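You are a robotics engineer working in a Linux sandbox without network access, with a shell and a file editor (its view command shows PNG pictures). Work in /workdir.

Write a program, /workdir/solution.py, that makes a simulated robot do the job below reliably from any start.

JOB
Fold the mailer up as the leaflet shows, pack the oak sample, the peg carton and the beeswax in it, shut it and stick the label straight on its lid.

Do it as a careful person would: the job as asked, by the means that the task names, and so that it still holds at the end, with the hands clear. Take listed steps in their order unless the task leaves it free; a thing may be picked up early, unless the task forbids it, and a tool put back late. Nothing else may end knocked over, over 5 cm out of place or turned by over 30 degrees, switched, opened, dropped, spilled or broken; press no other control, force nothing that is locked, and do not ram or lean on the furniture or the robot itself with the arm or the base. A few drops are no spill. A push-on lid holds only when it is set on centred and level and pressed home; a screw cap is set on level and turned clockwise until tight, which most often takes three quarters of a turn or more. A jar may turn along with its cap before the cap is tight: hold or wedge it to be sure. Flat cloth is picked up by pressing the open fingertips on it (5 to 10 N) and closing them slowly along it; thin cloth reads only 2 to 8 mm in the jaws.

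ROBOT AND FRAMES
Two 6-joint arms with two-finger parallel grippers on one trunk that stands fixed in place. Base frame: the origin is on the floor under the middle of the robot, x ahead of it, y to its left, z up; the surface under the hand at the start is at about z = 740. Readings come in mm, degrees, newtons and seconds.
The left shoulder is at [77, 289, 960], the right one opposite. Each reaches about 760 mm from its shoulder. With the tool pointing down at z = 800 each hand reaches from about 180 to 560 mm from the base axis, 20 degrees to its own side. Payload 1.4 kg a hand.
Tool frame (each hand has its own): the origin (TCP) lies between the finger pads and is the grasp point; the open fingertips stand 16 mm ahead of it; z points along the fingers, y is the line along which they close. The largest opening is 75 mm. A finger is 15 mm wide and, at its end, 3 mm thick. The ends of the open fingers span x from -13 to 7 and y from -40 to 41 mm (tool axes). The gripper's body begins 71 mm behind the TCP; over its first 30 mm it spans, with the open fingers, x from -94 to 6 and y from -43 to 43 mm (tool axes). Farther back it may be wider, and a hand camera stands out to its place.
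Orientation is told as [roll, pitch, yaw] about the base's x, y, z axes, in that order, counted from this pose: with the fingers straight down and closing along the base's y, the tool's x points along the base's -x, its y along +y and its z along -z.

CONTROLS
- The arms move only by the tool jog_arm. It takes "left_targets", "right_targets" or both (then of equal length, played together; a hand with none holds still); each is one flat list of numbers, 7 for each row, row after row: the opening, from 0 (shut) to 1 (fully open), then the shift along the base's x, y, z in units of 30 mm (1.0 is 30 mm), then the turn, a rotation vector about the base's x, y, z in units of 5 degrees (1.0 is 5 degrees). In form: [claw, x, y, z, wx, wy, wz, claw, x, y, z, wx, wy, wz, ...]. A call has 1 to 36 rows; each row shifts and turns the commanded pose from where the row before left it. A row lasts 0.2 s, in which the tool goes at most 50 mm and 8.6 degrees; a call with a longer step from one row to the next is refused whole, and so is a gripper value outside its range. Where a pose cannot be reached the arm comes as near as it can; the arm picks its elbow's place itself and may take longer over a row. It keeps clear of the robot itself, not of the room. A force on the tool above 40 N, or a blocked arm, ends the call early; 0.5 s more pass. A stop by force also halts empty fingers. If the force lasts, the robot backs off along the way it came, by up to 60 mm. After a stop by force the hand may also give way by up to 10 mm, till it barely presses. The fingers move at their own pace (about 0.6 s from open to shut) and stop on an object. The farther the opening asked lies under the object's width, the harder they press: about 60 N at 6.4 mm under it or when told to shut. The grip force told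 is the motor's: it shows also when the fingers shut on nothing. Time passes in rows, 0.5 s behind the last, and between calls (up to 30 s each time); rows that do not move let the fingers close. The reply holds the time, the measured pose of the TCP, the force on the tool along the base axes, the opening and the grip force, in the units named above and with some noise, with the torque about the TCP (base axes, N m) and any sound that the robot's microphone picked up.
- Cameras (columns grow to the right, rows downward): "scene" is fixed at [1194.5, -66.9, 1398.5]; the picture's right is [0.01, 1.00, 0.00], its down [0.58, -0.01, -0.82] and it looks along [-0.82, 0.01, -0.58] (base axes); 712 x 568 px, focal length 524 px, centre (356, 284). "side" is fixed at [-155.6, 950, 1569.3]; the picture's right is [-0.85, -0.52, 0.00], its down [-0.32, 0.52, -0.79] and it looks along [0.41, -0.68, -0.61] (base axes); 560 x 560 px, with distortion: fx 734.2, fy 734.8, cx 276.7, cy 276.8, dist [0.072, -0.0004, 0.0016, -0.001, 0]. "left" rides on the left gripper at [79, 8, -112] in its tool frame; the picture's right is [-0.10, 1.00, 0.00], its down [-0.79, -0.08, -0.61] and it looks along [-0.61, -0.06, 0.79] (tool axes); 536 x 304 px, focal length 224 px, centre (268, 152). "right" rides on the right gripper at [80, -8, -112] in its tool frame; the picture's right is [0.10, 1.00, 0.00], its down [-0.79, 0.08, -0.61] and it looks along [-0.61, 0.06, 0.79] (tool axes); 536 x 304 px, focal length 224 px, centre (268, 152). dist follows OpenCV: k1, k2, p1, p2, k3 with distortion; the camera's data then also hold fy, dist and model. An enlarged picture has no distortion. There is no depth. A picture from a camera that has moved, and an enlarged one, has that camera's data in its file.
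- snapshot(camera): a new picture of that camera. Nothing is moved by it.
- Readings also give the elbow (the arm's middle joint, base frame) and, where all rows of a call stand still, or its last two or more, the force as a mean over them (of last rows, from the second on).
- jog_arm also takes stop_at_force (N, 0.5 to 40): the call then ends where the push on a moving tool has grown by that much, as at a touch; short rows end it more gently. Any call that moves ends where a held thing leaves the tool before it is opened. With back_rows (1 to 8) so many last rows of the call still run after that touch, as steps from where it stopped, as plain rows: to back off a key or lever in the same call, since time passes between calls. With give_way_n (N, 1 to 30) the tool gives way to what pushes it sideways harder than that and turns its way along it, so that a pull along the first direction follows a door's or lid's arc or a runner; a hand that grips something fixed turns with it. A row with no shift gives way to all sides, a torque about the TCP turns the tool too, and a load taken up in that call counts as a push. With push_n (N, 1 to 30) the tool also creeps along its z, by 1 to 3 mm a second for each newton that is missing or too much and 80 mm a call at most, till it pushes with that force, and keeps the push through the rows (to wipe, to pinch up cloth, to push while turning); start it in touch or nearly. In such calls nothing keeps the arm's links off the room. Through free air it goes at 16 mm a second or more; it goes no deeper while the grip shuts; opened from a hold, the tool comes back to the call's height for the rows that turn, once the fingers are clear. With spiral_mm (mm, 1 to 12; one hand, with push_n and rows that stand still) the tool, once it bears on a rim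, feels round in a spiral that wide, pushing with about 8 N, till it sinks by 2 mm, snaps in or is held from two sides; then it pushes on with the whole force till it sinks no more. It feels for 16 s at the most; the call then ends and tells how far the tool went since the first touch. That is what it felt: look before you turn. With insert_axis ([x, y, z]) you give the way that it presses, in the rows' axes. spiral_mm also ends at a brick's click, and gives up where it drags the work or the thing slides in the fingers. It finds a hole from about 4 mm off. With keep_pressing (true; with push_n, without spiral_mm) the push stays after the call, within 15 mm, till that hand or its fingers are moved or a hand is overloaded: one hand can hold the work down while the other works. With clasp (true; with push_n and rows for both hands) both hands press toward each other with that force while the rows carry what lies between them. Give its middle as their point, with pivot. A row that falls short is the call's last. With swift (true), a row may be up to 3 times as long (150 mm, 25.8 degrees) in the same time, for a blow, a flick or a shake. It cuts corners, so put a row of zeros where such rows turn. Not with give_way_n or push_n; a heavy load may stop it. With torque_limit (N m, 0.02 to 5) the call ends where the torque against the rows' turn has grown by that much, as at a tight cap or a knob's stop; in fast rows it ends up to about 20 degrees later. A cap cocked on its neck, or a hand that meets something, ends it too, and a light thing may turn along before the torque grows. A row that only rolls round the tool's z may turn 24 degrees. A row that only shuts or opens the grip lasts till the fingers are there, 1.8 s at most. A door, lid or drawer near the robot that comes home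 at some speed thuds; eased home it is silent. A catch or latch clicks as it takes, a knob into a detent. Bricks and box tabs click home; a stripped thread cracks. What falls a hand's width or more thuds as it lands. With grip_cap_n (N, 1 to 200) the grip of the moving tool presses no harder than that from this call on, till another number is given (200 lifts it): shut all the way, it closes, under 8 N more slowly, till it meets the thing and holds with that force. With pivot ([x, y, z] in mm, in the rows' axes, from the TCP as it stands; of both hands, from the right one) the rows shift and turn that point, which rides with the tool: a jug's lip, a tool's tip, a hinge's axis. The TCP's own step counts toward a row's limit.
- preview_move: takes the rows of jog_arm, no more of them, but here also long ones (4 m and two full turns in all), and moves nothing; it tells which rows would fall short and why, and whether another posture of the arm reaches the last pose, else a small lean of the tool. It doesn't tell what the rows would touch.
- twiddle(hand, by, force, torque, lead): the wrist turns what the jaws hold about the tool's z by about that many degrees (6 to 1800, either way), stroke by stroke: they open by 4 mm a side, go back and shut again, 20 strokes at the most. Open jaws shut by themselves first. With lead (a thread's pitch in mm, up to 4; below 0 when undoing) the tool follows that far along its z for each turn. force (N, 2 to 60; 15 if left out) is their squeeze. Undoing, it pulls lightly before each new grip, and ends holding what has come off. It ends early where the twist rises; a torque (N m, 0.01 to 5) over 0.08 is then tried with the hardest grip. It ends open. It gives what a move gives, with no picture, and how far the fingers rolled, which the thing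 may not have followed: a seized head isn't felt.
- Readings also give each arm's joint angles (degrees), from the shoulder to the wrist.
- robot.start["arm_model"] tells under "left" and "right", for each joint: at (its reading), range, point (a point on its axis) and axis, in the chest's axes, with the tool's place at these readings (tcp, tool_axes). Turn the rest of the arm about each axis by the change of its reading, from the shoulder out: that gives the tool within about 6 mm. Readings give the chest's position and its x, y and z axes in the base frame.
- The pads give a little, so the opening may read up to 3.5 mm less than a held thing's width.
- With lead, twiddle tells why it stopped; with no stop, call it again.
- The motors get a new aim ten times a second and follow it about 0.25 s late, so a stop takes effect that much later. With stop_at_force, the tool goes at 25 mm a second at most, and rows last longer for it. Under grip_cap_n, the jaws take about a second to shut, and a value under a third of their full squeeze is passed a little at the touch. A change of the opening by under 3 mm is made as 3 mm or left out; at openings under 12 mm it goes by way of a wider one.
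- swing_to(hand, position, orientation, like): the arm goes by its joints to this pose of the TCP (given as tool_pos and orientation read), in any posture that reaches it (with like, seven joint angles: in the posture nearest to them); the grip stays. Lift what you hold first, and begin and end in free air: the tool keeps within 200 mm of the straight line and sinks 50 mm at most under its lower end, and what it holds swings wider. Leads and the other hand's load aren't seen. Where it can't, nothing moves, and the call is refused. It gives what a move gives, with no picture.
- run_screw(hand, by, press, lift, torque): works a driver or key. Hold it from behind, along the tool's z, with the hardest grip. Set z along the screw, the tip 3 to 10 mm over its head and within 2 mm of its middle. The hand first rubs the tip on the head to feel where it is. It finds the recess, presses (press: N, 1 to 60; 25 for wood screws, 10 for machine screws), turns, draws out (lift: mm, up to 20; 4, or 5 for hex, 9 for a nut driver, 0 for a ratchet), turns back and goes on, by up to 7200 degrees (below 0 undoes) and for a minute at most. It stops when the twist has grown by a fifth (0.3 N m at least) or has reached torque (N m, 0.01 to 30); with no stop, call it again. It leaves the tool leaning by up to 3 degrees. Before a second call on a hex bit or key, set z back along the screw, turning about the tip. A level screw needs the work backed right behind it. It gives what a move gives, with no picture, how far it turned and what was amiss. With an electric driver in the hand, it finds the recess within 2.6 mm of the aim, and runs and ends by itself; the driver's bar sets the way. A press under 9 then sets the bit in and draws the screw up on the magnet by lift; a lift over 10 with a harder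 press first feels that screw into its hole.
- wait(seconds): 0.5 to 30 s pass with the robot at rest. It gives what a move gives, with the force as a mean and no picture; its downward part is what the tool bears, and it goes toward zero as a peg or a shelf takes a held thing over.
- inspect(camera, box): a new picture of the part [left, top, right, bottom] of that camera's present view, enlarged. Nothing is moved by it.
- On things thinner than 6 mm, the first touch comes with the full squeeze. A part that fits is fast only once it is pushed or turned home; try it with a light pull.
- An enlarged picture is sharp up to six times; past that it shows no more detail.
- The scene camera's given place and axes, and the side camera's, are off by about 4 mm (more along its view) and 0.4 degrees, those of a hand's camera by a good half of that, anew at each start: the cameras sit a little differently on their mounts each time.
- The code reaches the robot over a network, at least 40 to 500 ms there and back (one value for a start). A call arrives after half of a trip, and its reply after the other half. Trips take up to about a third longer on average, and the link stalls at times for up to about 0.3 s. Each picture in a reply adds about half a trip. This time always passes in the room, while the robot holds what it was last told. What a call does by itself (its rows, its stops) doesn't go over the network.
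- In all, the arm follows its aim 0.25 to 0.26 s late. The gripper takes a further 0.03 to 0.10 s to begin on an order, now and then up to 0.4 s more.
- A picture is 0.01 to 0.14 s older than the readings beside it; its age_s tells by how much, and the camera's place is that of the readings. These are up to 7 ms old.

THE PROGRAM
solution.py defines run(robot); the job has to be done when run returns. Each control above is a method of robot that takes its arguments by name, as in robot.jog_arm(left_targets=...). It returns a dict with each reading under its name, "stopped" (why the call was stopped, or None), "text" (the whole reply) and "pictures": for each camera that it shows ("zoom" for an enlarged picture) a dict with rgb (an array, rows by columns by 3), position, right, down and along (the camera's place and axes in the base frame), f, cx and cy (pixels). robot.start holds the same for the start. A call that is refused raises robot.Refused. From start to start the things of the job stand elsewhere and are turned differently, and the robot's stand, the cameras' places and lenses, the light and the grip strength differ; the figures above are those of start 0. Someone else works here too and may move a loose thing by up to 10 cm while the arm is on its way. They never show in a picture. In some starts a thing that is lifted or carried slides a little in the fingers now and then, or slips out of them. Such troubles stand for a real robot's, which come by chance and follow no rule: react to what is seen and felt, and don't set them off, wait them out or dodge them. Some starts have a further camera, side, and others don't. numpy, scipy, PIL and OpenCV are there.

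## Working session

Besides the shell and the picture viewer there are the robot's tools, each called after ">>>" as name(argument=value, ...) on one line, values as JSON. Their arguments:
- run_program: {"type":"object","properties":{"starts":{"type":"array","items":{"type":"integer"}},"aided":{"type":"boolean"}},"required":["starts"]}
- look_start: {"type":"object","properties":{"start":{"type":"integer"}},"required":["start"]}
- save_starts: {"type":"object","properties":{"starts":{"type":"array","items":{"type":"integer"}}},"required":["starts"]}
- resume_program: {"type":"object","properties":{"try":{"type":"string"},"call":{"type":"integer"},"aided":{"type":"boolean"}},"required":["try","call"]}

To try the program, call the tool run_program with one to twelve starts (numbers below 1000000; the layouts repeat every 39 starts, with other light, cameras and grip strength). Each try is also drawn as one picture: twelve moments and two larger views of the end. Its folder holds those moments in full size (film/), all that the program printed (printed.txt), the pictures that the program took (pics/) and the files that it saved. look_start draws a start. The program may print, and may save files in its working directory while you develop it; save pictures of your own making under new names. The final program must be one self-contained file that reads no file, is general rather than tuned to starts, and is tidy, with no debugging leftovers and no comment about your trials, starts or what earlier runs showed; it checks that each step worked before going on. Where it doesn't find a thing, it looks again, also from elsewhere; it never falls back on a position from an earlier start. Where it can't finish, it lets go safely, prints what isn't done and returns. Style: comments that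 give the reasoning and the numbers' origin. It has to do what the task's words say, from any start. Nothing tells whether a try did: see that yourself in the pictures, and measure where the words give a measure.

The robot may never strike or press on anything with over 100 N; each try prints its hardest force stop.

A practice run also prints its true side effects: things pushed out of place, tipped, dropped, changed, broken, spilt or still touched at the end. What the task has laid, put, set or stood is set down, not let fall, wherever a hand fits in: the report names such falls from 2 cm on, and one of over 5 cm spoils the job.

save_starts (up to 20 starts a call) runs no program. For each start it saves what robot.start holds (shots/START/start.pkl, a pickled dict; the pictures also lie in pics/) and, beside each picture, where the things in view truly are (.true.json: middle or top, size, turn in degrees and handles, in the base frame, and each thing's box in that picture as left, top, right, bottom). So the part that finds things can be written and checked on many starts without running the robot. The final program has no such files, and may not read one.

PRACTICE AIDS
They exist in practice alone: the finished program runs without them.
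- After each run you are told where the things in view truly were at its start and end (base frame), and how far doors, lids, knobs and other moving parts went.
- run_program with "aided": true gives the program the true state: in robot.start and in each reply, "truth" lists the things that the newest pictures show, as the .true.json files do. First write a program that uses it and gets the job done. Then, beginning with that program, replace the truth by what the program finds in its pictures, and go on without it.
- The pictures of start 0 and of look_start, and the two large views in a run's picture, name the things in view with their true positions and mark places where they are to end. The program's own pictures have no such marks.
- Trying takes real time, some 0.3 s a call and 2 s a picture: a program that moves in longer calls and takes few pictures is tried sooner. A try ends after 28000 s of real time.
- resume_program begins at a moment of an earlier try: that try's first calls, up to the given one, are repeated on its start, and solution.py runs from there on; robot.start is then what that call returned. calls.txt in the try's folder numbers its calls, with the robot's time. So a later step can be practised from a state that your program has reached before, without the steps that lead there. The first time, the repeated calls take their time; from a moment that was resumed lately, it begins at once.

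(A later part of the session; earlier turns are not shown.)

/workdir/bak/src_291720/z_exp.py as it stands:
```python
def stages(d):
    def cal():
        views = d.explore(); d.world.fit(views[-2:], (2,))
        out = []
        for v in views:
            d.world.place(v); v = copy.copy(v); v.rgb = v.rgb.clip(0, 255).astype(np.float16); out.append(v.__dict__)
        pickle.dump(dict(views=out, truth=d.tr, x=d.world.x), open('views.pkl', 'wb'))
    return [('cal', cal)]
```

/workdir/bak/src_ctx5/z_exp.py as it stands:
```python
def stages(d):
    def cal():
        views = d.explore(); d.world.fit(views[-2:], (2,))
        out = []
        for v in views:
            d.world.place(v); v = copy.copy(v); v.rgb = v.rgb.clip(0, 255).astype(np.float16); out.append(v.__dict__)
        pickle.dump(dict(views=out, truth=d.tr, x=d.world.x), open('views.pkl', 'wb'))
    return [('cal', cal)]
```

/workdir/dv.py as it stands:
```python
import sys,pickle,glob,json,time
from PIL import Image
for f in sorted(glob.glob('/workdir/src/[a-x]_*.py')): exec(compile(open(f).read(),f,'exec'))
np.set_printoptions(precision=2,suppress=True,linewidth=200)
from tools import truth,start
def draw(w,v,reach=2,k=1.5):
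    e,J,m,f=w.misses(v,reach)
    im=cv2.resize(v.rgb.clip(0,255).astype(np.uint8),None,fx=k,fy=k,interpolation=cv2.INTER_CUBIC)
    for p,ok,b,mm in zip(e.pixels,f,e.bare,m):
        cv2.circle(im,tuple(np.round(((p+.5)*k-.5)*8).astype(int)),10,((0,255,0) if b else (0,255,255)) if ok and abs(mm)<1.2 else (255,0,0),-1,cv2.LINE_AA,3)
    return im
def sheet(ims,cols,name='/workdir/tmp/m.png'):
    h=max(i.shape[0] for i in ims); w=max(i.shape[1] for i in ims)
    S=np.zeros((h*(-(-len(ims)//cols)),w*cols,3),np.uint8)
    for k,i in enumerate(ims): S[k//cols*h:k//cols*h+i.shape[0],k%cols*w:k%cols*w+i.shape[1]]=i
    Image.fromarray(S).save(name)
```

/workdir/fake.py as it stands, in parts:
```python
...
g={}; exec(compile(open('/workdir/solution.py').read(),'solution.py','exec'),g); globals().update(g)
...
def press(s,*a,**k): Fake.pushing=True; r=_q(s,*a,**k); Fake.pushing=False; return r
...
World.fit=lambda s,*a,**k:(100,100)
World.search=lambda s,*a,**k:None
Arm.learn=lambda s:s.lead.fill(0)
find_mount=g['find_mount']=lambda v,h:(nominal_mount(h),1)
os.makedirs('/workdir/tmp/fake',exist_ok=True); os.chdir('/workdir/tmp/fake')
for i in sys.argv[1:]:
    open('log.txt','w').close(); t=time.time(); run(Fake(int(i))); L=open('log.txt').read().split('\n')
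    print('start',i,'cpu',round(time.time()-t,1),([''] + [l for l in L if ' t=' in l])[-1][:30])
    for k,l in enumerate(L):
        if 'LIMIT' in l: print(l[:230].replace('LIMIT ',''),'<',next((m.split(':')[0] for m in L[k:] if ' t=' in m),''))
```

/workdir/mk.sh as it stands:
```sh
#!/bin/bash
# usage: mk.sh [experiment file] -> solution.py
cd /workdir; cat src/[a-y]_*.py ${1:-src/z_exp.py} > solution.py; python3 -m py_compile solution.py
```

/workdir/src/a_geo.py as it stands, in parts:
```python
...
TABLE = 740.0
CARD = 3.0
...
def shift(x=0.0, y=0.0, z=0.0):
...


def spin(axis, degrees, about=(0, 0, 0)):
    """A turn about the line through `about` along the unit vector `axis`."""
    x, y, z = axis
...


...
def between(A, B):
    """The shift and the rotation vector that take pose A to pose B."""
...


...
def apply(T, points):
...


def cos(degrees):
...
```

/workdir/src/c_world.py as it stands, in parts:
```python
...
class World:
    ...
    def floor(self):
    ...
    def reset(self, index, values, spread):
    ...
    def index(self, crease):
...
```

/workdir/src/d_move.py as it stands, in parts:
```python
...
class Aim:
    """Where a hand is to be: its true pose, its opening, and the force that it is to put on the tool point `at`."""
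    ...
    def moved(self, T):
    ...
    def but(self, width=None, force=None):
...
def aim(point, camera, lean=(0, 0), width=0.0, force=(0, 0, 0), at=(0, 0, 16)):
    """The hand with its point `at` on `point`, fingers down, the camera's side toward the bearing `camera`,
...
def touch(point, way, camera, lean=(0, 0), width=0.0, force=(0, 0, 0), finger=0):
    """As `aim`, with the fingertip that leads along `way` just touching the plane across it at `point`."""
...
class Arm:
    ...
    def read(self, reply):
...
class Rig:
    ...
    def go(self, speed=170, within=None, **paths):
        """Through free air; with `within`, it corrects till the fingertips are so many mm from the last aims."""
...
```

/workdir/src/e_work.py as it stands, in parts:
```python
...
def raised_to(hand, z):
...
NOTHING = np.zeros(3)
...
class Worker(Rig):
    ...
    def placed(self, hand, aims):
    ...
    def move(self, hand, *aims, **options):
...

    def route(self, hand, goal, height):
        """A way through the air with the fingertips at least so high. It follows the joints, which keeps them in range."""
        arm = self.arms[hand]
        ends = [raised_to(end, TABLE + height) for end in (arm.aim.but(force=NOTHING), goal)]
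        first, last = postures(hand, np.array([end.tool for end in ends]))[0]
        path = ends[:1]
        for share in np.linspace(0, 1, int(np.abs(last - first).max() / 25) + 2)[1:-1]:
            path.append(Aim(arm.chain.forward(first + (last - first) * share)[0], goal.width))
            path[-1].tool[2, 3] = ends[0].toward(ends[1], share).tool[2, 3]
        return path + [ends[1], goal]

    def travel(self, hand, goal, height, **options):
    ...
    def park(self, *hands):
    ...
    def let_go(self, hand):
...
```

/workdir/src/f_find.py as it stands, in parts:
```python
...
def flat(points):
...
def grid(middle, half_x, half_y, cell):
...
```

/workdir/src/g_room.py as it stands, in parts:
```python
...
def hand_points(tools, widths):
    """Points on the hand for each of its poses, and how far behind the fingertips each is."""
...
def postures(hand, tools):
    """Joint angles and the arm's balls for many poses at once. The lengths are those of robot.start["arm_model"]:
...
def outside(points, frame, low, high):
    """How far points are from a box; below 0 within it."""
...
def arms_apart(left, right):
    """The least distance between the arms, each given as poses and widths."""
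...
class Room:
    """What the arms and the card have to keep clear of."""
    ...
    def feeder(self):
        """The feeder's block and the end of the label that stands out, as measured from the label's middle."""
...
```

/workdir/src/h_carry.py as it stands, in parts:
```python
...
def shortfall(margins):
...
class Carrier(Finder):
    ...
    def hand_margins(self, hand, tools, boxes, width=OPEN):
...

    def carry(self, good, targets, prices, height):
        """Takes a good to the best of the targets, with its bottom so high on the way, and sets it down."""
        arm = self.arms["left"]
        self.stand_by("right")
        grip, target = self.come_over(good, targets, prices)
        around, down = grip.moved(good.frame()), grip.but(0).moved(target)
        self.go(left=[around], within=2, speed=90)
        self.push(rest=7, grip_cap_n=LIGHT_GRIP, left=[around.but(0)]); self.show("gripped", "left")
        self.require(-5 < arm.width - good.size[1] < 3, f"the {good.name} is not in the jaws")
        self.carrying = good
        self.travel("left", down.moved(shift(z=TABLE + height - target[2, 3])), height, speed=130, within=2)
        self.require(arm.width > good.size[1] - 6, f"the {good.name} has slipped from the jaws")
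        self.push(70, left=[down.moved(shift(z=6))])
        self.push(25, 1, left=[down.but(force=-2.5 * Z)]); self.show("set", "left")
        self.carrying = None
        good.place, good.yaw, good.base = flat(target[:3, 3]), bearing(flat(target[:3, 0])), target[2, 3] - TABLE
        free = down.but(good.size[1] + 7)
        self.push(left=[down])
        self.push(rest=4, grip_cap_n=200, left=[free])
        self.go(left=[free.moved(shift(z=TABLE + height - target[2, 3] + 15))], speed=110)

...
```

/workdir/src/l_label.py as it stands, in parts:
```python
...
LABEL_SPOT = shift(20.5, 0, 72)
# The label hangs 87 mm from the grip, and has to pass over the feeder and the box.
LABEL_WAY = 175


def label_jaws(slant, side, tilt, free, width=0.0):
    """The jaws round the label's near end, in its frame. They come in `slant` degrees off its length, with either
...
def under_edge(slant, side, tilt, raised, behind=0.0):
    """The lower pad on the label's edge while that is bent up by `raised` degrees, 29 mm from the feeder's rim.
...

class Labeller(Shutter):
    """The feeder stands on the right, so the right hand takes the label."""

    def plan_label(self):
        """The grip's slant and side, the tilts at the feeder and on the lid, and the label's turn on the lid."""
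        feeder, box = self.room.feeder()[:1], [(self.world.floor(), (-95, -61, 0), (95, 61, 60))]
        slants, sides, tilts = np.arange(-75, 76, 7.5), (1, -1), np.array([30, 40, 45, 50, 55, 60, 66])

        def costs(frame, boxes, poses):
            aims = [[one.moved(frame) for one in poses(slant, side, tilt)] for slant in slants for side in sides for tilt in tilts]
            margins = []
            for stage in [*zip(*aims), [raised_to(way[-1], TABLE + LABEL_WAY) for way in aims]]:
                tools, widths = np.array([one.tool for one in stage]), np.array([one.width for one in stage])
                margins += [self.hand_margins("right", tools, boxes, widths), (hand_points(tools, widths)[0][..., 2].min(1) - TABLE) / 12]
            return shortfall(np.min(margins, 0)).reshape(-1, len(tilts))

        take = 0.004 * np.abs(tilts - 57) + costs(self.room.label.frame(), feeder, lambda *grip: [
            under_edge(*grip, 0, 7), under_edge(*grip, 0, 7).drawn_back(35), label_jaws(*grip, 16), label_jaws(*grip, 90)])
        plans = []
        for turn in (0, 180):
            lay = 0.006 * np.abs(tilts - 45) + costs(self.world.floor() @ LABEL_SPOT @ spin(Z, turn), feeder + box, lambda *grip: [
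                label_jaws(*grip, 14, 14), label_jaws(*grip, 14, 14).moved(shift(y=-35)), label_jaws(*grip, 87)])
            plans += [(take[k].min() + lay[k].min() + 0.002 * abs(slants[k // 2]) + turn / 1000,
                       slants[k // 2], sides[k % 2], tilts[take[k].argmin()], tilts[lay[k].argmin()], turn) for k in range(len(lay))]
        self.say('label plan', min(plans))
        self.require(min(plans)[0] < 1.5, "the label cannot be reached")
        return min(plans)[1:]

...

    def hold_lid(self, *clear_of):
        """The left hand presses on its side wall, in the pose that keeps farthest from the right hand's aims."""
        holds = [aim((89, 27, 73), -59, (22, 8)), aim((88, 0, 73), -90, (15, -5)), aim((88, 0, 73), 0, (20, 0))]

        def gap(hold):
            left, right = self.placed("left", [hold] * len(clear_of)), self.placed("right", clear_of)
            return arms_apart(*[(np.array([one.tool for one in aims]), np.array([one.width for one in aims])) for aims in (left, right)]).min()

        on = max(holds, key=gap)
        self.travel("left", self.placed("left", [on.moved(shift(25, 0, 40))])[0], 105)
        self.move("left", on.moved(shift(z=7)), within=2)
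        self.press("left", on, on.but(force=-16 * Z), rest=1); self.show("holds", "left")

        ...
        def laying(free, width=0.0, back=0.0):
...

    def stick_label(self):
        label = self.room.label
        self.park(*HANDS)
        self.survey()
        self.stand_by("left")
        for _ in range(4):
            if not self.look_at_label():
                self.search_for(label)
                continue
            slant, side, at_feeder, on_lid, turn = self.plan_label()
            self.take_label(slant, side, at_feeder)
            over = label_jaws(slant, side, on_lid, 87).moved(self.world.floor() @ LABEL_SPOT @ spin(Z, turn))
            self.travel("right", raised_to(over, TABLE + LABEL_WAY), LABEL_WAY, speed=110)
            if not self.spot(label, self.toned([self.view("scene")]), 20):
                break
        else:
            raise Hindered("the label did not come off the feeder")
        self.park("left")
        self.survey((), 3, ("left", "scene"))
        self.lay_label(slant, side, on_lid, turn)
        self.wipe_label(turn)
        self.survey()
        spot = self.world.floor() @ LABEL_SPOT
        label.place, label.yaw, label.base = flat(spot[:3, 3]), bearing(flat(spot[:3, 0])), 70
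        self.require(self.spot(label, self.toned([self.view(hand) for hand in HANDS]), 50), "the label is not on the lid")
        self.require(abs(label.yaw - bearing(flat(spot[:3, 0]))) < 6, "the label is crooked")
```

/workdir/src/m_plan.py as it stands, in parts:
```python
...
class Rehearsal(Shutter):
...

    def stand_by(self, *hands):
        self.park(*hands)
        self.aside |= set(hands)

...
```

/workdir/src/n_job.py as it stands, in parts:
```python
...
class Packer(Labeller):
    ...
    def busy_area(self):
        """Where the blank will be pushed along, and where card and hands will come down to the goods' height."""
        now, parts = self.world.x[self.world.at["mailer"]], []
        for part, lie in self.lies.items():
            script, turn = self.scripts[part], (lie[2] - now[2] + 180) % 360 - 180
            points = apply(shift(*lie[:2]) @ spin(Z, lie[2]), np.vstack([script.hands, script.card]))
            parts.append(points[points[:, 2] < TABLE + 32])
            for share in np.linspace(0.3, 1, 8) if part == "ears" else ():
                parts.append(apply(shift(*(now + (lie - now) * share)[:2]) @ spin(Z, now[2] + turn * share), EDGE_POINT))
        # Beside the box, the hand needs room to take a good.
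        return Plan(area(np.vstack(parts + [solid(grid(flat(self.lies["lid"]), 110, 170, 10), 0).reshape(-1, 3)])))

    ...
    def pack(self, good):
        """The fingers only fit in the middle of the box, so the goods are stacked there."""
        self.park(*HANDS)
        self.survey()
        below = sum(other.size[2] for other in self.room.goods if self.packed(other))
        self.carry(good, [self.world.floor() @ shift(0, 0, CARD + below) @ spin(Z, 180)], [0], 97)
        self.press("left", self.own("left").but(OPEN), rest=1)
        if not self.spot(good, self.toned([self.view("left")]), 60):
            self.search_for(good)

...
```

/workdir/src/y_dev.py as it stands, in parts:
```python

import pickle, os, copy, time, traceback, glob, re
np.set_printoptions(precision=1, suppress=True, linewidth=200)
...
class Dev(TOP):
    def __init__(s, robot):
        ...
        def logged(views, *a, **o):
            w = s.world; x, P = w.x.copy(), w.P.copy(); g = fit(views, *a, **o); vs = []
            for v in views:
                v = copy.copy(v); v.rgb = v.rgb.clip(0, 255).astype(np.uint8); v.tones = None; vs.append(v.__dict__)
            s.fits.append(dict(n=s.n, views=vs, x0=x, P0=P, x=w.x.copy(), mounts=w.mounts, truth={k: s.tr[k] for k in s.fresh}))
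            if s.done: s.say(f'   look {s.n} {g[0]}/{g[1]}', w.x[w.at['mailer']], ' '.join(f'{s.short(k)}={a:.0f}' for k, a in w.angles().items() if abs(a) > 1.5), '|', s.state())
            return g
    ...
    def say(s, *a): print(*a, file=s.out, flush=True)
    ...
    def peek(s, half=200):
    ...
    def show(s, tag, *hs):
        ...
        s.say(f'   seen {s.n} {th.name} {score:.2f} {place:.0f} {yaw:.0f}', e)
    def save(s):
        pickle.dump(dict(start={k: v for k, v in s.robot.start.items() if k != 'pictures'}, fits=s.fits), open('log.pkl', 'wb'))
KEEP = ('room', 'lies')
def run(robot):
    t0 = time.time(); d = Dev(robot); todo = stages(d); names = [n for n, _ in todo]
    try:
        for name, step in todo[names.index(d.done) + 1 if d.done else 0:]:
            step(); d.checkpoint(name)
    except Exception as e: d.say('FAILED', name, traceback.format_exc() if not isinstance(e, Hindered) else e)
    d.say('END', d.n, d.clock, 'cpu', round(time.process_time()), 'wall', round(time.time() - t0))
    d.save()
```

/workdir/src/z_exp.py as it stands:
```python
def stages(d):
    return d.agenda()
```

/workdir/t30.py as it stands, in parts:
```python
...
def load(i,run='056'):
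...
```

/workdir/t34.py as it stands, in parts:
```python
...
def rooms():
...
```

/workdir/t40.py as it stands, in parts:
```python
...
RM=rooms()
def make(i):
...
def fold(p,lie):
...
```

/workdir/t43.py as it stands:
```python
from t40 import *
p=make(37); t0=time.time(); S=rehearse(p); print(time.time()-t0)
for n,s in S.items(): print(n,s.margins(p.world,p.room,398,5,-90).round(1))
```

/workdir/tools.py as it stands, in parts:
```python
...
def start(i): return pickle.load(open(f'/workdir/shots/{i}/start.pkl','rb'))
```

```bash
cd /workdir; python3 - <<'E'
s=open('src/m_plan.py').read()
s=s.replace('''    def stand_by(self''','''    def route(self, hand, goal, height):
        return [raised_to(self.arms[hand].aim.but(force=NOTHING), TABLE + height), goal]

    def stand_by(self''')
open('src/m_plan.py','w').write(s)
s=open('src/y_dev.py').read()
s=s.replace("s.fits.append(dict(","s.dump(dict(")
s=s.replace('''    def save(s):
        pickle.dump(dict(start={k: v for k, v in s.robot.start.items() if k != 'pictures'}, fits=s.fits), open('log.pkl', 'wb'))''','''    def dump(s, fit):
        with open('fits.pkl', 'ab') as f: pickle.dump(fit, f)
    def save(s):
        pickle.dump(dict(start={k: v for k, v in s.robot.start.items() if k != 'pictures'}), open('log.pkl', 'wb'))''')
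s=s.replace("'wall', round(time.time() - t0))","'wall', round(time.time() - t0), 'MB', resource.getrusage(0).ru_maxrss // 1000)").replace("import pickle,","import resource, pickle,")
open('src/y_dev.py','w').write(s)
s=open('fake.py').read()
s=s.replace("World.search=lambda s,*a,**k:None","""World.search=lambda s,*a,**k:None
def spot(s,th,views,near=None):
    if th.place is None: t=s.tr[th.name]; th.place,th.yaw=flat(t['centre']),t['yaw']
    return near!=20
Dev.spot=spot; Dev.require=lambda s,ok,why:ok or ('jaws' in why or 'inner wall' in why) or s.say('LIMIT require',why); Dev.dump=lambda s,f:None
def fb(s,v): m=s.tr['mailer']; s.world.reset(s.world.at['mailer'],[*m['centre'][:2],m['yaw']],1); return 1
Dev.find_blank=fb; g['turn_label_to_feeder']=lambda *a:None
import t34; RM=t34.rooms()
def rest(s): r=RM[NUMBER%39]; s.off_rest,s.off_table,s.wood=r.off_rest,r.off_table,r.wood
Room.map_the_rest=rest""").replace("if 'LIMIT' in l:","if any(k in l for k in ('LIMIT','TROUBLE','NOT DONE','FAILED','END','Error','File','lies','plan')):")
open('fake.py','w').write(s)
E
cat ov.py sl.sh; python3 t43.py; ./mk.sh; V=9 python3 fake.py 9
```

```text
"""ov.py RUN look_n... : draws the fitted edges on the views of those looks -> tmp/m.png"""
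import sys,glob,pickle
from dv import *
from PIL import Image
d=glob.glob(f'/workdir/runs/{sys.argv[1]}*')[0]; L=pickle.load(open(d+'/log.pkl','rb')); w=World(L['start']); ims=[]
for f in L['fits']:
    if str(f['n']) in sys.argv[2:]:
        w.x=f['x']; w.mounts=f['mounts']
        for vd in f['views']:
            v=View.__new__(View); v.__dict__.update(vd); im=v.rgb.copy(); v.rgb=v.rgb.astype(np.float32)
            e,J,m,found=w.misses(v,3); k=3; im=cv2.resize((255*(im/255.)**.7).astype(np.uint8),None,fx=k,fy=k,interpolation=cv2.INTER_CUBIC)
            for p,g,mm in zip(e.pixels,found,m): cv2.circle(im,tuple(np.round((p+.5)*k-.5).astype(int).tolist()),1,(0,255,0) if g and abs(mm)<1.2 else (255,255,0) if g else (255,0,0),-1)
            c=((v.project(w.floor()[:3,3]+(0,0,90))+.5)*k).astype(int); c=np.clip(c,380,np.array(im.shape[1::-1])-380); ims.append(im[c[1]-380:c[1]+380,c[0]-380:c[0]+380])
ims+=[ims[0]*0]*(len(ims)%2); Image.fromarray(np.vstack([np.hstack(ims[i:i+2]) for i in range(0,len(ims),2)])).save('/workdir/tmp/m.png')
#!/bin/bash
./lg.sh $1 ${2:-200} | grep -v '^ look' | sed -E 's/M=[^ ]* //; s/ (lfe|rfe|lbe|rbe)=(9[0-5]|8[89])//g'
0.9426031112670898
ears [4.1 0.9 2.6 8.2 1.9 1.9 4.7 4.6 1.9 8.  4.6]
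box [3.3 1.2 1.7 8.2 0.9 1.3 9.5 4.7 1.3 6.2 4.3]
lid [ 5.6 12.9  3.2  8.2  0.9  2.8 13.6  0.9  3.2  7.9  4.8]
start 9 cpu 27.0 508 t=853 wiped: r [-10 -48  8
lies {'ears': array([394.2,  42.1, -98.7]), 'box': array([394.2,  42.1, -98.7]), 'lid': array([398.2,   0. , -93.1])} 0.0027909908672230136 < 33 t=31 gripped
   221 ['gap 26 (0.7) #3 w4-w4'] < 223 t=341 front 70
   232 ['gap 16 (0.5) #2 finger-w4'] < 233 t=359 front 94
   273 ['gap 24 (0.7) #4 finger-w4'] < 274 t=427 landed
   274 ['gap 26 (0.7) #0 finger-w4'] < 274 t=427 landed
   368 ['l card -1 (-0.5) #19 finger[-21.   4.  -6.] left wing'] < 371 t=592 set
label plan (np.float64(0.008), np.float64(0.0), -1, np.int64(55), np.int64(45), 0) < 482 t=804 label pinched
   496 ['r bar 19 (0.7) #6 w4'] < 496 t=829 label left
   498 ['gap -8 (-0.2) #6 fore-w4'] < 500 t=836 wiped
   499 ['gap -6 (-0.2) #0 fore-w4'] < 500 t=836 wiped
   500 ['gap -1 (-0.0) #0 fore-w4'] < 500 t=836 wiped
   501 ['gap 5 (0.2) #2 fore-w4'] < 502 t=840 wiped
   502 ['gap 9 (0.2) #0 fore-w4'] < 502 t=840 wiped
   503 ['gap -15 (-0.4) #2 fore-w4'] < 504 t=844 wiped
   504 ['gap -13 (-0.4) #0 fore-w4'] < 504 t=844 wiped
   505 ['gap 12 (0.3) #2 fore-w4'] < 506 t=848 wiped
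   506 ['gap 14 (0.4) #0 fore-w4'] < 506 t=848 wiped
   507 ['gap -26 (-0.7) #3 fore-w4'] < 508 t=853 wiped
   508 ['gap -25 (-0.7) #0 fore-w4'] < 508 t=853 wiped
   509 ['gap 12 (0.3) #0 fore-w4'] < 
END 515 858.9999999999994 cpu 27 wall 27 MB 339 < 
```

```bash
cd /workdir; cat > t44.py <<'E'
from t40 import *
p=make(37); fold(p,(400,4,-91))
def gap(hold,cl):
    left, right = p.placed("left", [hold] * len(cl)), p.placed("right", cl)
    return arms_apart(*[(np.array([one.tool for one in aims]), np.array([one.width for one in aims])) for aims in (left, right)]).min()
W=lambda lean:[touch((20.5+u,v,72),-Z,-90,(lean,0)) for u in(-32,32) for v in (-44,44)]
Ls={'W12':W(12),'W20':W(20)}
for sl,sd,t in ((0,-1,0),(30,-1,0),(-45,1,0),(-30,1,0),(60,1,180)):
    Ls[sl,sd,t]=[label_jaws(sl,sd,45,14,14).moved(LABEL_SPOT@spin(Z,t)@shift(y=-b)) for b in (0,45)]
print(list(Ls))
for a in (((89, 27, 73), -59, (22, 8)), ((88, 0, 73), -90, (15, -5)), ((88, 0, 73), -90, (22, 0)),((88, 0, 73), -90, (25, 8)),((88, -20, 73), -90, (25, -8)),((88, 0, 73), -125, (25, 0)), ((88, 0, 73), 0, (20, 0))):
    h=aim(*a); print(a,np.array([gap(h,v) for v in Ls.values()]).round(),p.hand_margins('left',np.array([p.placed('left',[h])[0].tool]),p.room.feeder(),0))
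for k,v in Ls.items(): print(k,p.hand_margins('right',np.array([a.tool for a in p.placed('right',v)]),p.room.feeder(),0))
E
python3 t44.py
```

```text
['W12', 'W20', (0, -1, 0), (30, -1, 0), (-45, 1, 0), (-30, 1, 0), (60, 1, 180)]
((89, 27, 73), -59, (22, 8)) [  2.   7.  65.  20. 117. 112.  70.] [3.68]
((88, 0, 73), -90, (15, -5)) [ 21.  32.  10. -20. 105.  95.  99.] [6.16]
((88, 0, 73), -90, (22, 0)) [ 30.  42.  27. -23. 105. 100. 108.] [5.84]
((88, 0, 73), -90, (25, 8)) [ 36.  48.  41.  -6. 105. 100. 113.] [4.64]
((88, -20, 73), -90, (25, -8)) [ 36.  48.  17. -31. 104.  99. 120.] [5.11]
((88, 0, 73), -125, (25, 0)) [ 47.  58.  17.   2. 103.  96. 113.] [6.37]
((88, 0, 73), 0, (20, 0)) [-12.  -0.   4. -19.  80.  75.  80.] [6.09]
W12 [4.88 3.08 4.84 3.97]
W20 [4.75 4.4  4.71 4.88]
(0, -1, 0) [1.81 1.06]
(30, -1, 0) [1.88 1.6 ]
(-45, 1, 0) [0.97 0.6 ]
(-30, 1, 0) [ 0.43 -0.09]
(60, 1, 180) [ 2.27 -5.95]
```

```bash
cd /workdir; python3 - <<'E'
s=open('src/l_label.py').read()
a=s.index('    def hold_lid'); b=s.index('    def stick_label')
s=s[:a]+'''    def best_hold(self, clear_of):
        """The way for the left hand to hold the shut box that keeps farthest from the right hand's aims, and that gap."""
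        def gap(hold):
            both = self.placed("left", [hold] * len(clear_of)), self.placed("right", clear_of)
            return arms_apart(*[(np.array([one.tool for one in aims]), np.array([one.width for one in aims])) for aims in both]).min()

        return max(((hold, gap(hold)) for hold in LID_HOLDS), key=lambda pair: pair[1])

    def hold_lid(self, *clear_of):
        on = self.best_hold(clear_of)[0]
        self.travel("left", self.placed("left", [on.moved(shift(25, 0, 40))])[0], 105)
        self.move("left", on.moved(shift(z=7)), within=2)
        self.press("left", on, on.but(force=-16 * Z), rest=1); self.show("holds", "left")

    def lay_label(self, *plan):
        """Rolls the label on from its far end. The lower pad sticks to the glue, and is drawn out from under the tail."""
        self.move("right", laying(*plan, 87).moved(shift(z=14)), within=1.5, speed=90); self.show("label over", "right")
        self.press("right", laying(*plan, 80), speed=40, rest=1)
        self.press("right", laying(*plan, 14), speed=40, rest=1); self.show("label laid", "right")
        opened, drawn = leaving(*plan)
        self.hold_lid(opened, drawn)
        self.press("right", opened, rest=3)
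        self.press("right", drawn, speed=40, rest=1); self.show("label left", "right")
        self.move("right", drawn.moved(shift(z=35)))
        self.let_go("left")

    def wipe_label(self, turn):
        """Strokes across the label with the shut fingertips, which are 15 mm wide, from its far end to its tail."""
        lanes = np.linspace(43, -43, 7) * cos(turn)
        path = [touch(apply(LABEL_SPOT, (side * 32 * (-1) ** k, lane, 0)), -Z, -90, (20, 0), 0, (side * (-1) ** k, 0, -4))
                for k, lane in enumerate(lanes) for side in (-1, 1)]
        above = [end.but(force=NOTHING).moved(shift(z=8)) for end in (path[0], path[-1])]
        self.travel("right", self.placed("right", above)[0], 105, within=2)
        self.hold_lid(*path)
        self.press("right", *path, above[1], speed=70); self.show("wiped", "right")
        self.park("right")
        self.let_go("left")

'''+s[b:]
s=s.replace('''class Labeller(Shutter):''','''def laying(slant, side, tilt, turn, free, width=0.0, back=0.0):
    return label_jaws(slant, side, tilt, free, width).moved(LABEL_SPOT @ spin(Z, turn) @ shift(y=-back))


def leaving(*plan):
    return [laying(*plan, 14, 14, back) for back in (0, 36)]


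class Labeller(Shutter):''').replace('''LABEL_WAY = 175
''','''LABEL_WAY = 175
LID_HOLDS = [aim((89, 27, 73), -59, (22, 8)), aim((89, 20, 73), -75, (28, 14)), aim((88, 0, 73), -90, (25, 8))]
''')
a=s.index('        plans = []'); b=s.index("        self.say('label plan'")
s=s[:a]+'''        plans = []
        for turn in (0, 180):
            lay = 0.006 * np.abs(tilts - 45) + costs(self.world.floor(), feeder + box, lambda *grip: [*leaving(*grip, turn), laying(*grip, turn, 87)])
            for k, (slant, side) in enumerate((slant, side) for slant in slants for side in sides):
                gap = self.best_hold(leaving(slant, side, tilts[lay[k].argmin()], turn))[1]
                plans.append((take[k].min() + lay[k].min() + shortfall(gap / 30) + 0.002 * abs(slant) + turn / 1000,
                              slant, side, tilts[take[k].argmin()], tilts[lay[k].argmin()], turn))
'''+s[b:]
s=s.replace('over = label_jaws(slant, side, on_lid, 87).moved(self.world.floor() @ LABEL_SPOT @ spin(Z, turn))','(over,) = self.placed("right", [laying(slant, side, on_lid, turn, 87)])')
open('src/l_label.py','w').write(s)
s=open('src/n_job.py').read()
s=s.replace('grid(flat(self.lies["lid"]), 110, 170, 10)','grid(flat(self.lies["lid"]) + 45, 155, 175, 10)')
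s=s.replace('''        self.carry(good, [self.world.floor() @ shift(0, 0, CARD + below) @ spin(Z, 180)], [0], 97)''','''        self.carry(good, [self.world.floor() @ shift(0, 0, CARD + below) @ spin(Z, 180)], [0], 97, -210 * self.world.floor()[:3, 0])''')
open('src/n_job.py','w').write(s)
s=open('src/h_carry.py').read()
s=s.replace('''prices, height):
        """Takes a good to the best of the targets, with its bottom so high on the way, and sets it down."""''','''prices, height, by=NOTHING):
        """Takes a good to the best of the targets and sets it down. On the way its bottom is so high, and it comes
        straight in from the offset `by`."""''')
s=s.replace('''        self.travel("left", down.moved(shift(z=TABLE + height - target[2, 3])), height, speed=130, within=2)
''','''        over = down.moved(shift(z=TABLE + height - target[2, 3]))
        self.go(left=self.route("left", over.moved(shift(*by)), height) + [over], speed=130, within=2)
''').replace("self.go(left=[free.moved(shift(z=TABLE + height - target[2, 3] + 15))], speed=110)","self.go(left=[over.but(free.width).moved(shift(z=15))], speed=110)")
open('src/h_carry.py','w').write(s)
s=open('ov.py').read()
s=s.replace("for f in L['fits']:","for f in fits(d):"); open('ov.py','w').write(s)
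open('dv.py','a').write('''def fits(d):
    with open(d+'/fits.pkl','rb') as f:
        while f.peek(1): yield pickle.load(f)
''')
E
./mk.sh; for i in 0 31 ; do (V=$i python3 fake.py $i > tmp/f$i.txt 2>&1 ); done; cat tmp/f0.txt tmp/f31.txt | cut -c1-220
```

```text
start 0 cpu 24.3 509 t=857 wiped: r [53 44 82] 
lies {'ears': array([ 352.2, -153.6,  -88.9]), 'box': array([ 337.9, -128. ,  -88.3]), 'lid': array([398.2,   0. , -93.1])} 1.7648879976286274 < 33 t=31 gripped
   95 ['r bar 14 (0.5) #1 palm'] < 97 t=126 edge
   96 ['r bar 10 (0.3) #1 palm'] < 97 t=126 edge
   97 ['r bar 10 (0.4) #0 palm'] < 97 t=126 edge
   98 ['r bar 15 (0.5) #0 palm'] < 99 t=128 top
   104 ['r bar 14 (0.5) #1 palm'] < 106 t=134 edge
   105 ['r bar 10 (0.4) #1 palm'] < 106 t=134 edge
   106 ['r bar 10 (0.4) #0 palm'] < 106 t=134 edge
   107 ['r bar 16 (0.6) #0 palm'] < 108 t=140 top
   108 ['r bar 8 (0.3) #17 palm'] < 108 t=140 top
   109 ['r bar 10 (0.4) #0 palm'] < 124 t=164 edge
   149 ['l bar 6 (0.2) #1 palm'] < 151 t=201 edge
   150 ['l bar -1 (-0.1) #1 palm'] < 151 t=201 edge
   151 ['l bar 3 (0.1) #0 palm'] < 151 t=201 edge
   152 ['l bar 16 (0.6) #0 palm'] < 153 t=204 top
   158 ['l bar 6 (0.2) #1 palm'] < 160 t=210 edge
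   159 ['l bar -1 (-0.1) #1 palm'] < 160 t=210 edge
   160 ['l bar 3 (0.1) #0 palm'] < 160 t=210 edge
   161 ['l bar 17 (0.6) #0 palm'] < 162 t=216 top
   162 ['l bar -2 (-0.1) #17 palm'] < 162 t=216 top
   163 ['l bar 4 (0.1) #0 palm'] < 172 t=236 pinched
   182 ['gap -2 (-0.1) #13 w4-finger'] < 183 t=257 pinched
   183 ['gap -0 (-0.0) #0 w4-finger'] < 183 t=257 pinched
   184 ['gap 0 (0.0) #0 w4-finger; l bar 16 (0.6) #1 palm'] < 184 t=259 lifted
   187 ['l bar -4 (-0.2) #5 palm'] < 187 t=266 down
   191 ['gap -2 (-0.1) #1 w4-finger; l bar -0 (-0.0) #0 palm'] < 201 t=294 pinched
   192 ['gap 0 (0.0) #0 w4-finger'] < 201 t=294 pinched
   193 ['gap 0 (0.0) #1 w4-finger'] < 201 t=294 pinched
   194 ['gap -0 (-0.0) #0 w4-finger'] < 201 t=294 pinched
   195 ['gap 12 (0.3) #0 palm-finger'] < 201 t=294 pinched
   202 ['r bar 17 (0.6) #1 palm'] < 202 t=296 lifted
   205 ['r bar 6 (0.2) #6 palm'] < 205 t=302 down
   209 ['r bar 14 (0.5) #0 palm'] < 218 t=329 pinched
   217 ['r bar 19 (0.7) #15 palm'] < 218 t=329 pinched
   218 ['r bar 19 (0.7) #7 palm'] < 218 t=329 pinched
   222 ['l bar 20 (0.7) #14 palm'] < 223 t=339 pinched
   223 ['l bar 20 (0.7) #0 palm'] < 223 t=339 pinched
   224 ['l bar 14 (0.5) #0 palm'] < 229 t=351 front 70
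   228 ['gap 25 (0.7) #1 w4-finger'] < 229 t=351 front 70
   229 ['l bar 19 (0.7) #0 palm'] < 229 t=351 front 70
   232 ['r bar 16 (0.6) #14 palm'] < 233 t=358 pinched
   233 ['r bar 16 (0.6) #0 palm'] < 233 t=358 pinched
   234 ['r bar 10 (0.4) #0 palm'] < 239 t=369 front 94
   237 ['gap 22 (0.6) #2 w4-w4'] < 239 t=369 front 94
   239 ['r bar 18 (0.6) #0 palm'] < 239 t=369 front 94
   276 ['r bar -1 (-0.1) #9 palm'] < 276 t=434 back 94
   281 ['r bar 18 (0.7) #0 palm'] < 284 t=445 alone
   283 ['r bar 11 (0.4) #1 palm'] < 284 t=445 alone
   287 ['r bar 2 (0.1) #14 palm'] < 288 t=452 pinched
   288 ['r bar 2 (0.1) #0 palm'] < 288 t=452 pinched
   289 ['r bar 1 (0.0) #0 palm'] < 289 t=454 front
label plan (np.float64(0.3354785841589457), np.float64(60.0), 1, np.int64(60), np.int64(45), 180) < 486 t=802 label pinched
   501 ['right joint 4 j4 [ 14.  70.  39.  84.  21. -56.]'] < 507 t=847 holds
   504 ['right joint 4 j4 [ 14.  70.  39.  84.  21. -56.]'] < 507 t=847 holds
END 516 864.9999999999998 cpu 25 wall 24 MB 317 < 
start 31 cpu 22.0 472 t=797 wiped: r [ 53 -42  8
lies {'ears': array([392.7,  46.7, -98.3]), 'box': array([392.7,  46.7, -98.3]), 'lid': array([398.2,   0. , -93.1])} 0.0029689805231054834 < 43 t=45 edge
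   68 ['r bar 19 (0.7) #2 palm'] < 70 t=82 edge
   69 ['r bar 15 (0.5) #1 palm'] < 70 t=82 edge
   70 ['r bar 18 (0.7) #0 palm'] < 70 t=82 edge
   77 ['r bar 19 (0.7) #1 palm'] < 79 t=91 edge
   78 ['r bar 15 (0.5) #1 palm'] < 79 t=91 edge
   79 ['r bar 18 (0.7) #0 palm'] < 79 t=91 edge
   81 ['r bar 13 (0.5) #17 palm'] < 81 t=97 top
   82 ['r bar 18 (0.7) #0 palm'] < 97 t=120 edge
   123 ['l bar 19 (0.7) #0 palm'] < 124 t=158 edge
   132 ['l bar 19 (0.7) #0 palm'] < 133 t=166 edge
   135 ['l bar 17 (0.6) #16 palm'] < 135 t=172 top
   136 ['l bar 19 (0.7) #0 palm'] < 145 t=192 pinched
   149 ['l bar 8 (0.3) #6 palm'] < 149 t=200 down
   153 ['l bar 17 (0.6) #0 palm'] < 163 t=228 pinched
   167 ['r bar 3 (0.1) #6 palm'] < 167 t=236 down
   171 ['r bar 13 (0.5) #0 palm'] < 180 t=261 pinched
   186 ['l bar 20 (0.7) #0 palm'] < 191 t=284 front 70
   189 ['gap 12 (0.3) #3 w4-w4'] < 191 t=284 front 70
   190 ['gap 17 (0.5) #0 w4-w4'] < 191 t=284 front 70
   200 ['gap 16 (0.5) #2 finger-w4'] < 201 t=302 front 94
   249 ['r bar 9 (0.3) #14 palm'] < 250 t=385 pinched
   250 ['r bar 9 (0.3) #0 palm'] < 250 t=385 pinched
   251 ['r bar 11 (0.4) #0 palm'] < 251 t=387 front
label plan (np.float64(0.2650300936649219), np.float64(0.0), -1, np.int64(66), np.int64(45), 0) < 449 t=743 label pinched
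   445 ['r bar 6 (0.2) #29 finger'] < 449 t=743 label pinched
   446 ['r bar 6 (0.2) #0 finger'] < 449 t=743 label pinched
   447 ['r bar -0 (-0.0) #1 finger'] < 449 t=743 label pinched
   448 ['r bar 8 (0.3) #0 finger'] < 449 t=743 label pinched
END 479 805.1999999999995 cpu 23 wall 22 MB 322 < 
```

```bash
cd /workdir; cat body.py | cut -c1-260 | head -50; grep -n "bar" plan.py | cut -c1-250
```

```text
"""Point-cloud model of an arm for offline clearance checks."""
from dv import *
from scipy.spatial import ConvexHull, cKDTree
def surf(V,step=7):
    V=np.array(V,float); H=ConvexHull(V); out=[]
    for a,b,c in V[H.simplices]:
        n=int(max(np.linalg.norm(b-a),np.linalg.norm(c-a),np.linalg.norm(b-c))/step)+1
        out+=[a+(b-a)*i/n+(c-a)*j/n for i in range(n+1) for j in range(n+1-i)]
    out=np.array(out); _,k=np.unique(np.round(out/step*1.3),axis=0,return_index=True); return np.vstack([out[k],V[H.vertices]])
def box(x,y,z): return [(a,b,c) for a in x for b in y for c in z]
def cyl(a,b,r):
    a,b=np.array(a,float),np.array(b,float); d=unit(b-a); e=unit(np.cross(d,[.3,.5,.81])); f=np.cross(d,e)
    return [p+r*(cos(t)*e+sin(t)*f) for p in(a,b) for t in range(0,360,30)]
FINGER=np.vstack([surf(box((-8.5,7),(0,4),(16.3,))+box((-33,7),(0,),(-10,))+box((-15,7),(8,),(-10,)),3),
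  surf(box((-33,7),(0,),(-10,))+box((-15,7),(8,),(-10,))+[(-56,0,-27),(-98,0,-45),(-98,0,-62),(7,0,-62),(7,28,-62),(-60,28,-62),(-98,10,-62)],5)])
PALM=np.vstack([surf(box((-94,6),(-43,43),(-62,-101))),surf(cyl((-44,0,-100),(-44,0,-135),33))])
def CAM(s): return np.vstack([surf(box((64,96),(8*s-16,8*s+16),(-98,-130))),surf(box((-15,70),(8*s-12,8*s+12),(-105,-130)))])
CAMS={'left':CAM(1),'right':CAM(-1)}
def hand_points(tool,width,hand):
    f=FINGER+width/2*Y
    return dict(finger=apply(tool,np.vstack([f,f*(1,-1,1)])),palm=apply(tool,PALM),cam=apply(tool,CAMS[hand]))
UC=surf(cyl((0,0,0),(0,0,1),1),.25)
def tube(a,b,r):
    d=b-a; L=np.linalg.norm(d); e=unit(np.cross(d,[.3,.5,.81])); f=np.cross(d/L,e); t=np.linspace(0,1,int(L/12)+2)[:,None,None]; an=np.arange(0,360,20.)[None,:,None]
    side=(a+d*t+r*(cos(an)*e+sin(an)*f)).reshape(-1,3); caps=[(p+k*r*(cos(an)*e+sin(an)*f)).reshape(-1,3) for p in(a,b) for k in(.3,.65)]
    return np.vstack([side]+caps)
def arm_points(ch,q,width,hand):
    T,p,a=ch.forward(q); out=hand_points(T,width,hand); c5=apply(T,(-44,0,-164))
    out['wrist']=np.vstack([tube(c5-a[4]*32,c5+a[4]*98,31),tube(p[3]-a[3]*38,p[3]+a[3]*38,32),tube(p[3],c5,30)])
    out['fore']=tube(p[3],p[2]+(np.cross(a[2],p[3]-p[2]))*-0.1,32)
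    return out
def gap(A,B):
    best=(1e9,None,None)
    for k,b in B.items():
        t=cKDTree(b)
        for j,a in A.items():
            dd=t.query(a,distance_upper_bound=120)[0].min()
            if dd<best[0]: best=(dd,j,k)
    return best
def bar(A):
    return min((np.linalg.norm(np.maximum(np.maximum((-60,-430,800)-p,p-(150,430,865)),0),axis=1).min(),k) for k,p in A.items())
if __name__=='__main__':
    ims=[]
    for i,c in((7,'scene'),(32,'side'),(26,'scene'),(4,'side')):
        s=start(i); v=View(s['pictures'][c]); pts=[]
        for h in HANDS:
            ch=Chain(s,h); pts+=list(arm_points(ch,ch.at,75,h).values()) if h=='left' or c=='scene' else []
        p=v.project(np.vstack(pts)); lo=np.maximum(p.min(0)-20,0).astype(int); hi=(p.max(0)+20).astype(int); k=760/max(hi-lo)
        im=cv2.resize((v.rgb[lo[1]:hi[1],lo[0]:hi[0]]*1.5).clip(0,255).astype(np.uint8),None,fx=k,fy=k,interpolation=cv2.INTER_CUBIC)
        for P in pts:
1:"""Offline design aid: margins (joints, arm-arm, crossbar, card, table) of hand poses, and an optimiser over them."""
44:        note(h[0]+' bar',28,np.linalg.norm(np.maximum(np.maximum((-60,-430,800)-p,p-(150,430,865)),0),axis=2)-s[:,4],lambda i,j:LN[int(s[j,0])])
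```

```bash
cd /workdir; cat > z_prev.py <<'E'
def stages(d):
    def go():
        tests = [('cam back', 'right', aim((330, -150, 743), 180, (0, 0), 32)), ('cam back z790', 'right', aim((330, -150, 790), 180, (0, 0), 32)),
                 ('cam back z720', 'right', aim((330, -150, 725), 180, (0, 0), 32)),
                 ('lean out', 'right', aim((330, -150, 743), 180, (0, -27), 32)), ('lean back', 'right', aim((330, -100, 785), 180, (-24, 0), 0)),
                 ('side open', 'left', aim((300, 300, 744), 90, (0, 10), 75)), ('side shut', 'left', aim((300, 300, 744), 90, (0, 10), 0)),
                 ('cam back L', 'left', aim((330, 150, 743), 180, (0, 0), 32)),
                 ('label', 'right', under_edge(0, -1, 66, 0, 7).moved(shift(360, -305, 815) @ spin(Z, -92))),
                 ('label2', 'right', under_edge(-45, 1, 60, 0, 7).moved(shift(340, -312, 815) @ spin(Z, -65))),
                 ('lay', 'right', laying(-45, 1, 45, 0, 14, 14).moved(shift(440, 0, 740) @ spin(Z, -90)))]
        for name, h, a in tests:
            now = d.arms[h].told; up = Aim(now, 75); rows = []
            way = d.route(h, a, 120)
            for w in way:
                s = between(now, w.tool); now = w.tool; rows.append([a.width / 75, *(s[:3] / 30), *(s[3:] / 5)])
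            n = len(rows); rows += [[a.width / 75, -6 / 30, 0, 0, 0, 0, 0]] * (36 - n)
            r = robot_.preview_move(**{h + '_targets': [float(x) for row in rows for x in row]})
            T = np.array([shift(-6 * k) @ a.tool for k in range(36 - n + 1)]); P = hand_points(T, a.width)[0]
            gh = outside(P, *CROSSBAR).min(1); q, balls = postures(h, T); ga = (outside(balls, *CROSSBAR) - ARM_RADII).min(1)
            d.say(name, 'lead', n, r['text'][:330].replace('\n', ' '))
            d.say('    ', ' '.join(f'{n + k}:{gh[k]:.0f}/{ga[k]:.0f}' for k in range(len(T)) if -25 < min(gh[k], ga[k]) < 30))
    robot_ = d.robot
    return [('prev', go)]
E
./mk.sh z_prev.py
```

```text
(no output)
```

>>> run_program(starts=[37], aided=true)

```text
start 37: the program ran to its end; ended at 3 s after 12 calls; force stops 0; side effects: none; picture: runs/057_start37/film.png
truly, at the start (base frame, mm): mailer middle [343.0, -45.0, 741.0], turned -116.0 degrees; oak sample middle [519.0, 358.0, 748.0], turned 151.0 degrees; mailer inside top [346.0, -47.0, 743.0], turned -116.0 degrees; peg carton middle [386.0, 349.0, 748.0], turned -138.0 degrees; beeswax middle [224.0, 333.0, 748.0], turned -176.0 degrees; label middle [269.0, -366.0, 815.0], turned -113.0 degrees; mailer front wall middle [258.0, -5.0, 741.0], turned to 0.0 degrees (shut 90.0, open 0.0); mailer left front ear middle [310.0, 99.0, 741.0], turned to -0.0 degrees (shut 90.0, open 0.0); mailer left inner wall middle [430.0, 138.0, 741.0], turned to 0.0 degrees (shut 90.0, open 0.0); mailer right front ear middle [209.0, -110.0, 741.0], turned to -0.0 degrees (shut 90.0, open 0.0); mailer left wall top middle [414.0, 104.0, 741.0], turned to 0.0 degrees (shut 90.0, open 0.0); mailer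 right outer wall middle [287.0, -161.0, 741.0], turned to -0.0 degrees (shut 90.0, open 0.0); mailer left outer wall middle [398.0, 70.0, 741.0], turned to -0.0 degrees (shut 90.0, open 0.0); mailer right wall top middle [271.0, -195.0, 741.0], turned to 0.0 degrees (shut 90.0, open 0.0); mailer back wall middle [427.0, -86.0, 741.0], turned to -0.0 degrees (shut 90.0, open 0.0); mailer right back ear middle [375.0, -190.0, 741.0], turned to 0.0 degrees (shut 90.0, open 0.0)
truly, at the end (base frame, mm): mailer middle [343.0, -45.0, 741.0], turned -116.0 degrees; oak sample middle [519.0, 358.0, 748.0], turned 151.0 degrees; mailer inside top [346.0, -47.0, 743.0], turned -116.0 degrees; peg carton middle [386.0, 349.0, 748.0], turned -138.0 degrees; beeswax middle [224.0, 333.0, 748.0], turned -176.0 degrees; label middle [269.0, -366.0, 815.0], turned -113.0 degrees; mailer front wall middle [258.0, -5.0, 741.0], turned to 0.0 degrees (shut 90.0, open 0.0); mailer left front ear middle [310.0, 99.0, 741.0], turned to -0.0 degrees (shut 90.0, open 0.0); mailer left inner wall middle [430.0, 138.0, 741.0], turned to 0.0 degrees (shut 90.0, open 0.0); mailer right front ear middle [209.0, -110.0, 741.0], turned to -0.0 degrees (shut 90.0, open 0.0); mailer left wall top middle [414.0, 104.0, 741.0], turned to 0.0 degrees (shut 90.0, open 0.0); mailer right outer wall middle [287.0, -161.0, 741.0], turned to -0.0 degrees (shut 90.0, open 0.0); mailer left outer wall middle [398.0, 70.0, 741.0], turned to -0.0 degrees (shut 90.0, open 0.0); mailer right wall top middle [271.0, -195.0, 741.0], turned to 0.0 degrees (shut 90.0, open 0.0); mailer back wall middle [427.0, -86.0, 741.0], turned to -0.0 degrees (shut 90.0, open 0.0); mailer right back ear middle [375.0, -190.0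, 741.0], turned to 0.0 degrees (shut 90.0, open 0.0)
truly, parts that move: mailer front wall turns from 90 (shut) to 0 (open) degrees: 0 at the start, 0 to 0 on the way, 0 at the end; mailer left front ear turns from 90 (shut) to 0 (open) degrees: -0 at the start, -0 to -0 on the way, -0 at the end; mailer left inner wall turns from 90 (shut) to 0 (open) degrees: 0 at the start, 0 to 0 on the way, 0 at the end; mailer right front ear turns from 90 (shut) to 0 (open) degrees: -0 at the start, -0 to -0 on the way, -0 at the end; mailer left wall top turns from 90 (shut) to 0 (open) degrees: 0 at the start, 0 to 0 on the way, 0 at the end; mailer right outer wall turns from 90 (shut) to 0 (open) degrees: -0 at the start, -0 to -0 on the way, -0 at the end; mailer left outer wall turns from 90 (shut) to 0 (open) degrees: -0 at the start, -0 to -0 on the way, -0 at the end; mailer right wall top turns from 90 (shut) to 0 (open) degrees: 0 at the start, 0 to 0 on the way, 0 at the end
```

```bash
cd /workdir; cat runs/057*/log.txt
```

```text
cam back lead 4 right hand would fall short: row 31, 32, 33, 34, 35, 36 (row 31: the arm would meet the robot's body; short by 3.0 mm and 0.0 degrees; no clear posture reaches the last pose from here)
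     14:24/84 15:18/79 16:12/75 17:6/70 18:0/65 19:-6/61 20:-8/57 21:-8/53 22:-8/49 23:-8/45 24:-8/41 25:-8/38 26:-8/35 27:-8/32 28:-8/30 29:-8/28 30:-8/26 31:-8/25 32:-8/24 33:-8/23 34:-8/18 35:-13/12 36:-19/8
cam back z790 lead 4 right hand would fall short: row 32, 33, 34, 35, 36 (row 32: the arm would meet the robot's body; short by 9.0 mm and 0.0 degrees; no clear posture reaches the last pose from here)
     28:29/74 29:23/70 30:17/66 31:11/62 32:5/58 33:-1/55 34:-7/51 35:-13/48 36:-19/46
cam back z720 lead 4 right hand would fall short: row 16, 17, 18, 19, 20, 21, 22, 23, 24, 25, 26, 27, 28, 29, 30, 31, 32, 33, 34, 35, 36 (row 16: the arm would meet the robot's body; short by 4.0 mm and 0.0 degrees; no clear posture reaches the last pose from here)
     14:24/77 15:18/71 16:12/66 17:6/61 18:0/56 19:-6/51 20:-12/46 21:-18/42 22:-24/37
lean out lead 4 right hand would fall short: row 16, 17, 18, 19, 20, 21, 22, 23, 24, 25, 26, 27, 28, 29, 30, 31, 32, 33, 34, 35, 36 (row 16: the arm would meet the robot's body; short by 5.0 mm and 0.0 degrees; no clear posture reaches the last pose from here)
     14:24/67 15:18/61 16:12/55 17:6/50 18:0/44 19:-6/39 20:-12/33 21:-18/28 22:-24/23
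lean back lead 4 right hand would fall short: row 26, 27, 28, 29, 30, 31, 32, 33, 34, 35, 36 (row 26: the arm would meet the robot's body; short by 5.0 mm and 0.0 degrees; no clear posture reaches the last pose from here)
     6:25/82 7:21/79 8:17/75 9:15/72 10:10/69 11:4/66 12:-2/63 13:-8/60 14:-14/58 15:-15/56 16:-15/55 17:-15/53 18:-15/52 19:-15/52 20:-15/51 21:-15/51 22:-15/51 23:-15/52 24:-15/50 25:-15/47 26:-15/45 27:-15/43 28:-15/41 29:-15/40 30:-15/39 31:-16/39 32:-22/39 33:-24/39
side open lead 7 left hand would fall short: row 20, 21, 22, 23, 24, 25, 26, 27, 28, 29, 30, 31, 32, 33, 34, 35, 36 (row 20: the arm would meet the robot's body; short by 5.0 mm and 0.0 degrees; no clear posture reaches the last pose from here)
     17:24/32 18:18/30 19:12/29 20:6/28 21:0/28 22:-6/28 23:-12/28 24:-18/24 25:-24/19
side shut lead 7 left hand would fall short: row 20, 21, 22, 23, 24, 25, 26, 27, 28, 29, 30, 31, 32, 33, 34, 35, 36 (row 20: the arm would meet the robot's body; short by 5.0 mm and 0.0 degrees; no clear posture reaches the last pose from here)
     19:35/29 20:29/28 21:23/28 22:17/28 23:11/28 24:5/24 25:-1/19 26:-7/15 27:-13/10 28:-19/7
cam back L lead 3 left hand would fall short: row 31, 32, 33, 34, 35, 36 (row 31: the arm would meet the robot's body; short by 8.0 mm and 0.0 degrees; no clear posture reaches the last pose from here)
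     13:24/84 14:18/79 15:12/75 16:6/70 17:0/65 18:-6/61 19:-8/57 20:-8/53 21:-8/49 22:-8/45 23:-8/41 24:-8/38 25:-8/35 26:-8/32 27:-8/30 28:-8/28 29:-8/26 30:-8/25 31:-8/24 32:-8/23 33:-8/18 34:-13/12 35:-19/8 36:-21/3
label lead 7 right hand would fall short: row 23, 24, 25, 26, 27, 28, 29, 30, 31, 32, 33, 34, 35, 36 (row 23: the arm would meet the robot's body; short by 7.0 mm and 0.0 degrees; no clear posture reaches the last pose from here)
     20:25/49 21:19/49 22:13/49 23:7/49 24:1/49 25:-5/50 26:-9/50 27:-9/48 28:-15/48 29:-16/47 30:-20/47 31:-24/47
label2 lead 6 right hand would fall short: row 25, 26, 27, 28, 29, 30, 31, 32, 33, 34, 35, 36 (row 25: the arm would meet the robot's body; short by 8.0 mm and 0.0 degrees; no clear posture reaches the last pose from here)
     22:28/69 23:22/67 24:16/64 25:10/61 26:4/56 27:-2/50 28:-8/45 29:-14/40 30:-18/35 31:-23/31
lay lead 7 right hand would fall short: row 33, 34, 35, 36 (row 33: joint 3, 4, 6 at its end (1 is at the shoulder); short by 8.0 mm and 1.0 degrees; no clear posture reaches the last pose from here; it does with the tool turned by [-15.0, 21.0, 15.0] degrees about the base axes)
     23:61/26 24:57/20 25:53/14 26:49/9 27:45/3 28:40/-2 29:35/-8 30:29/-13 31:23/-18 32:17/-24
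== prev done at call 1 t=3
END 1 2.9 cpu 0 wall 4 MB 118
```

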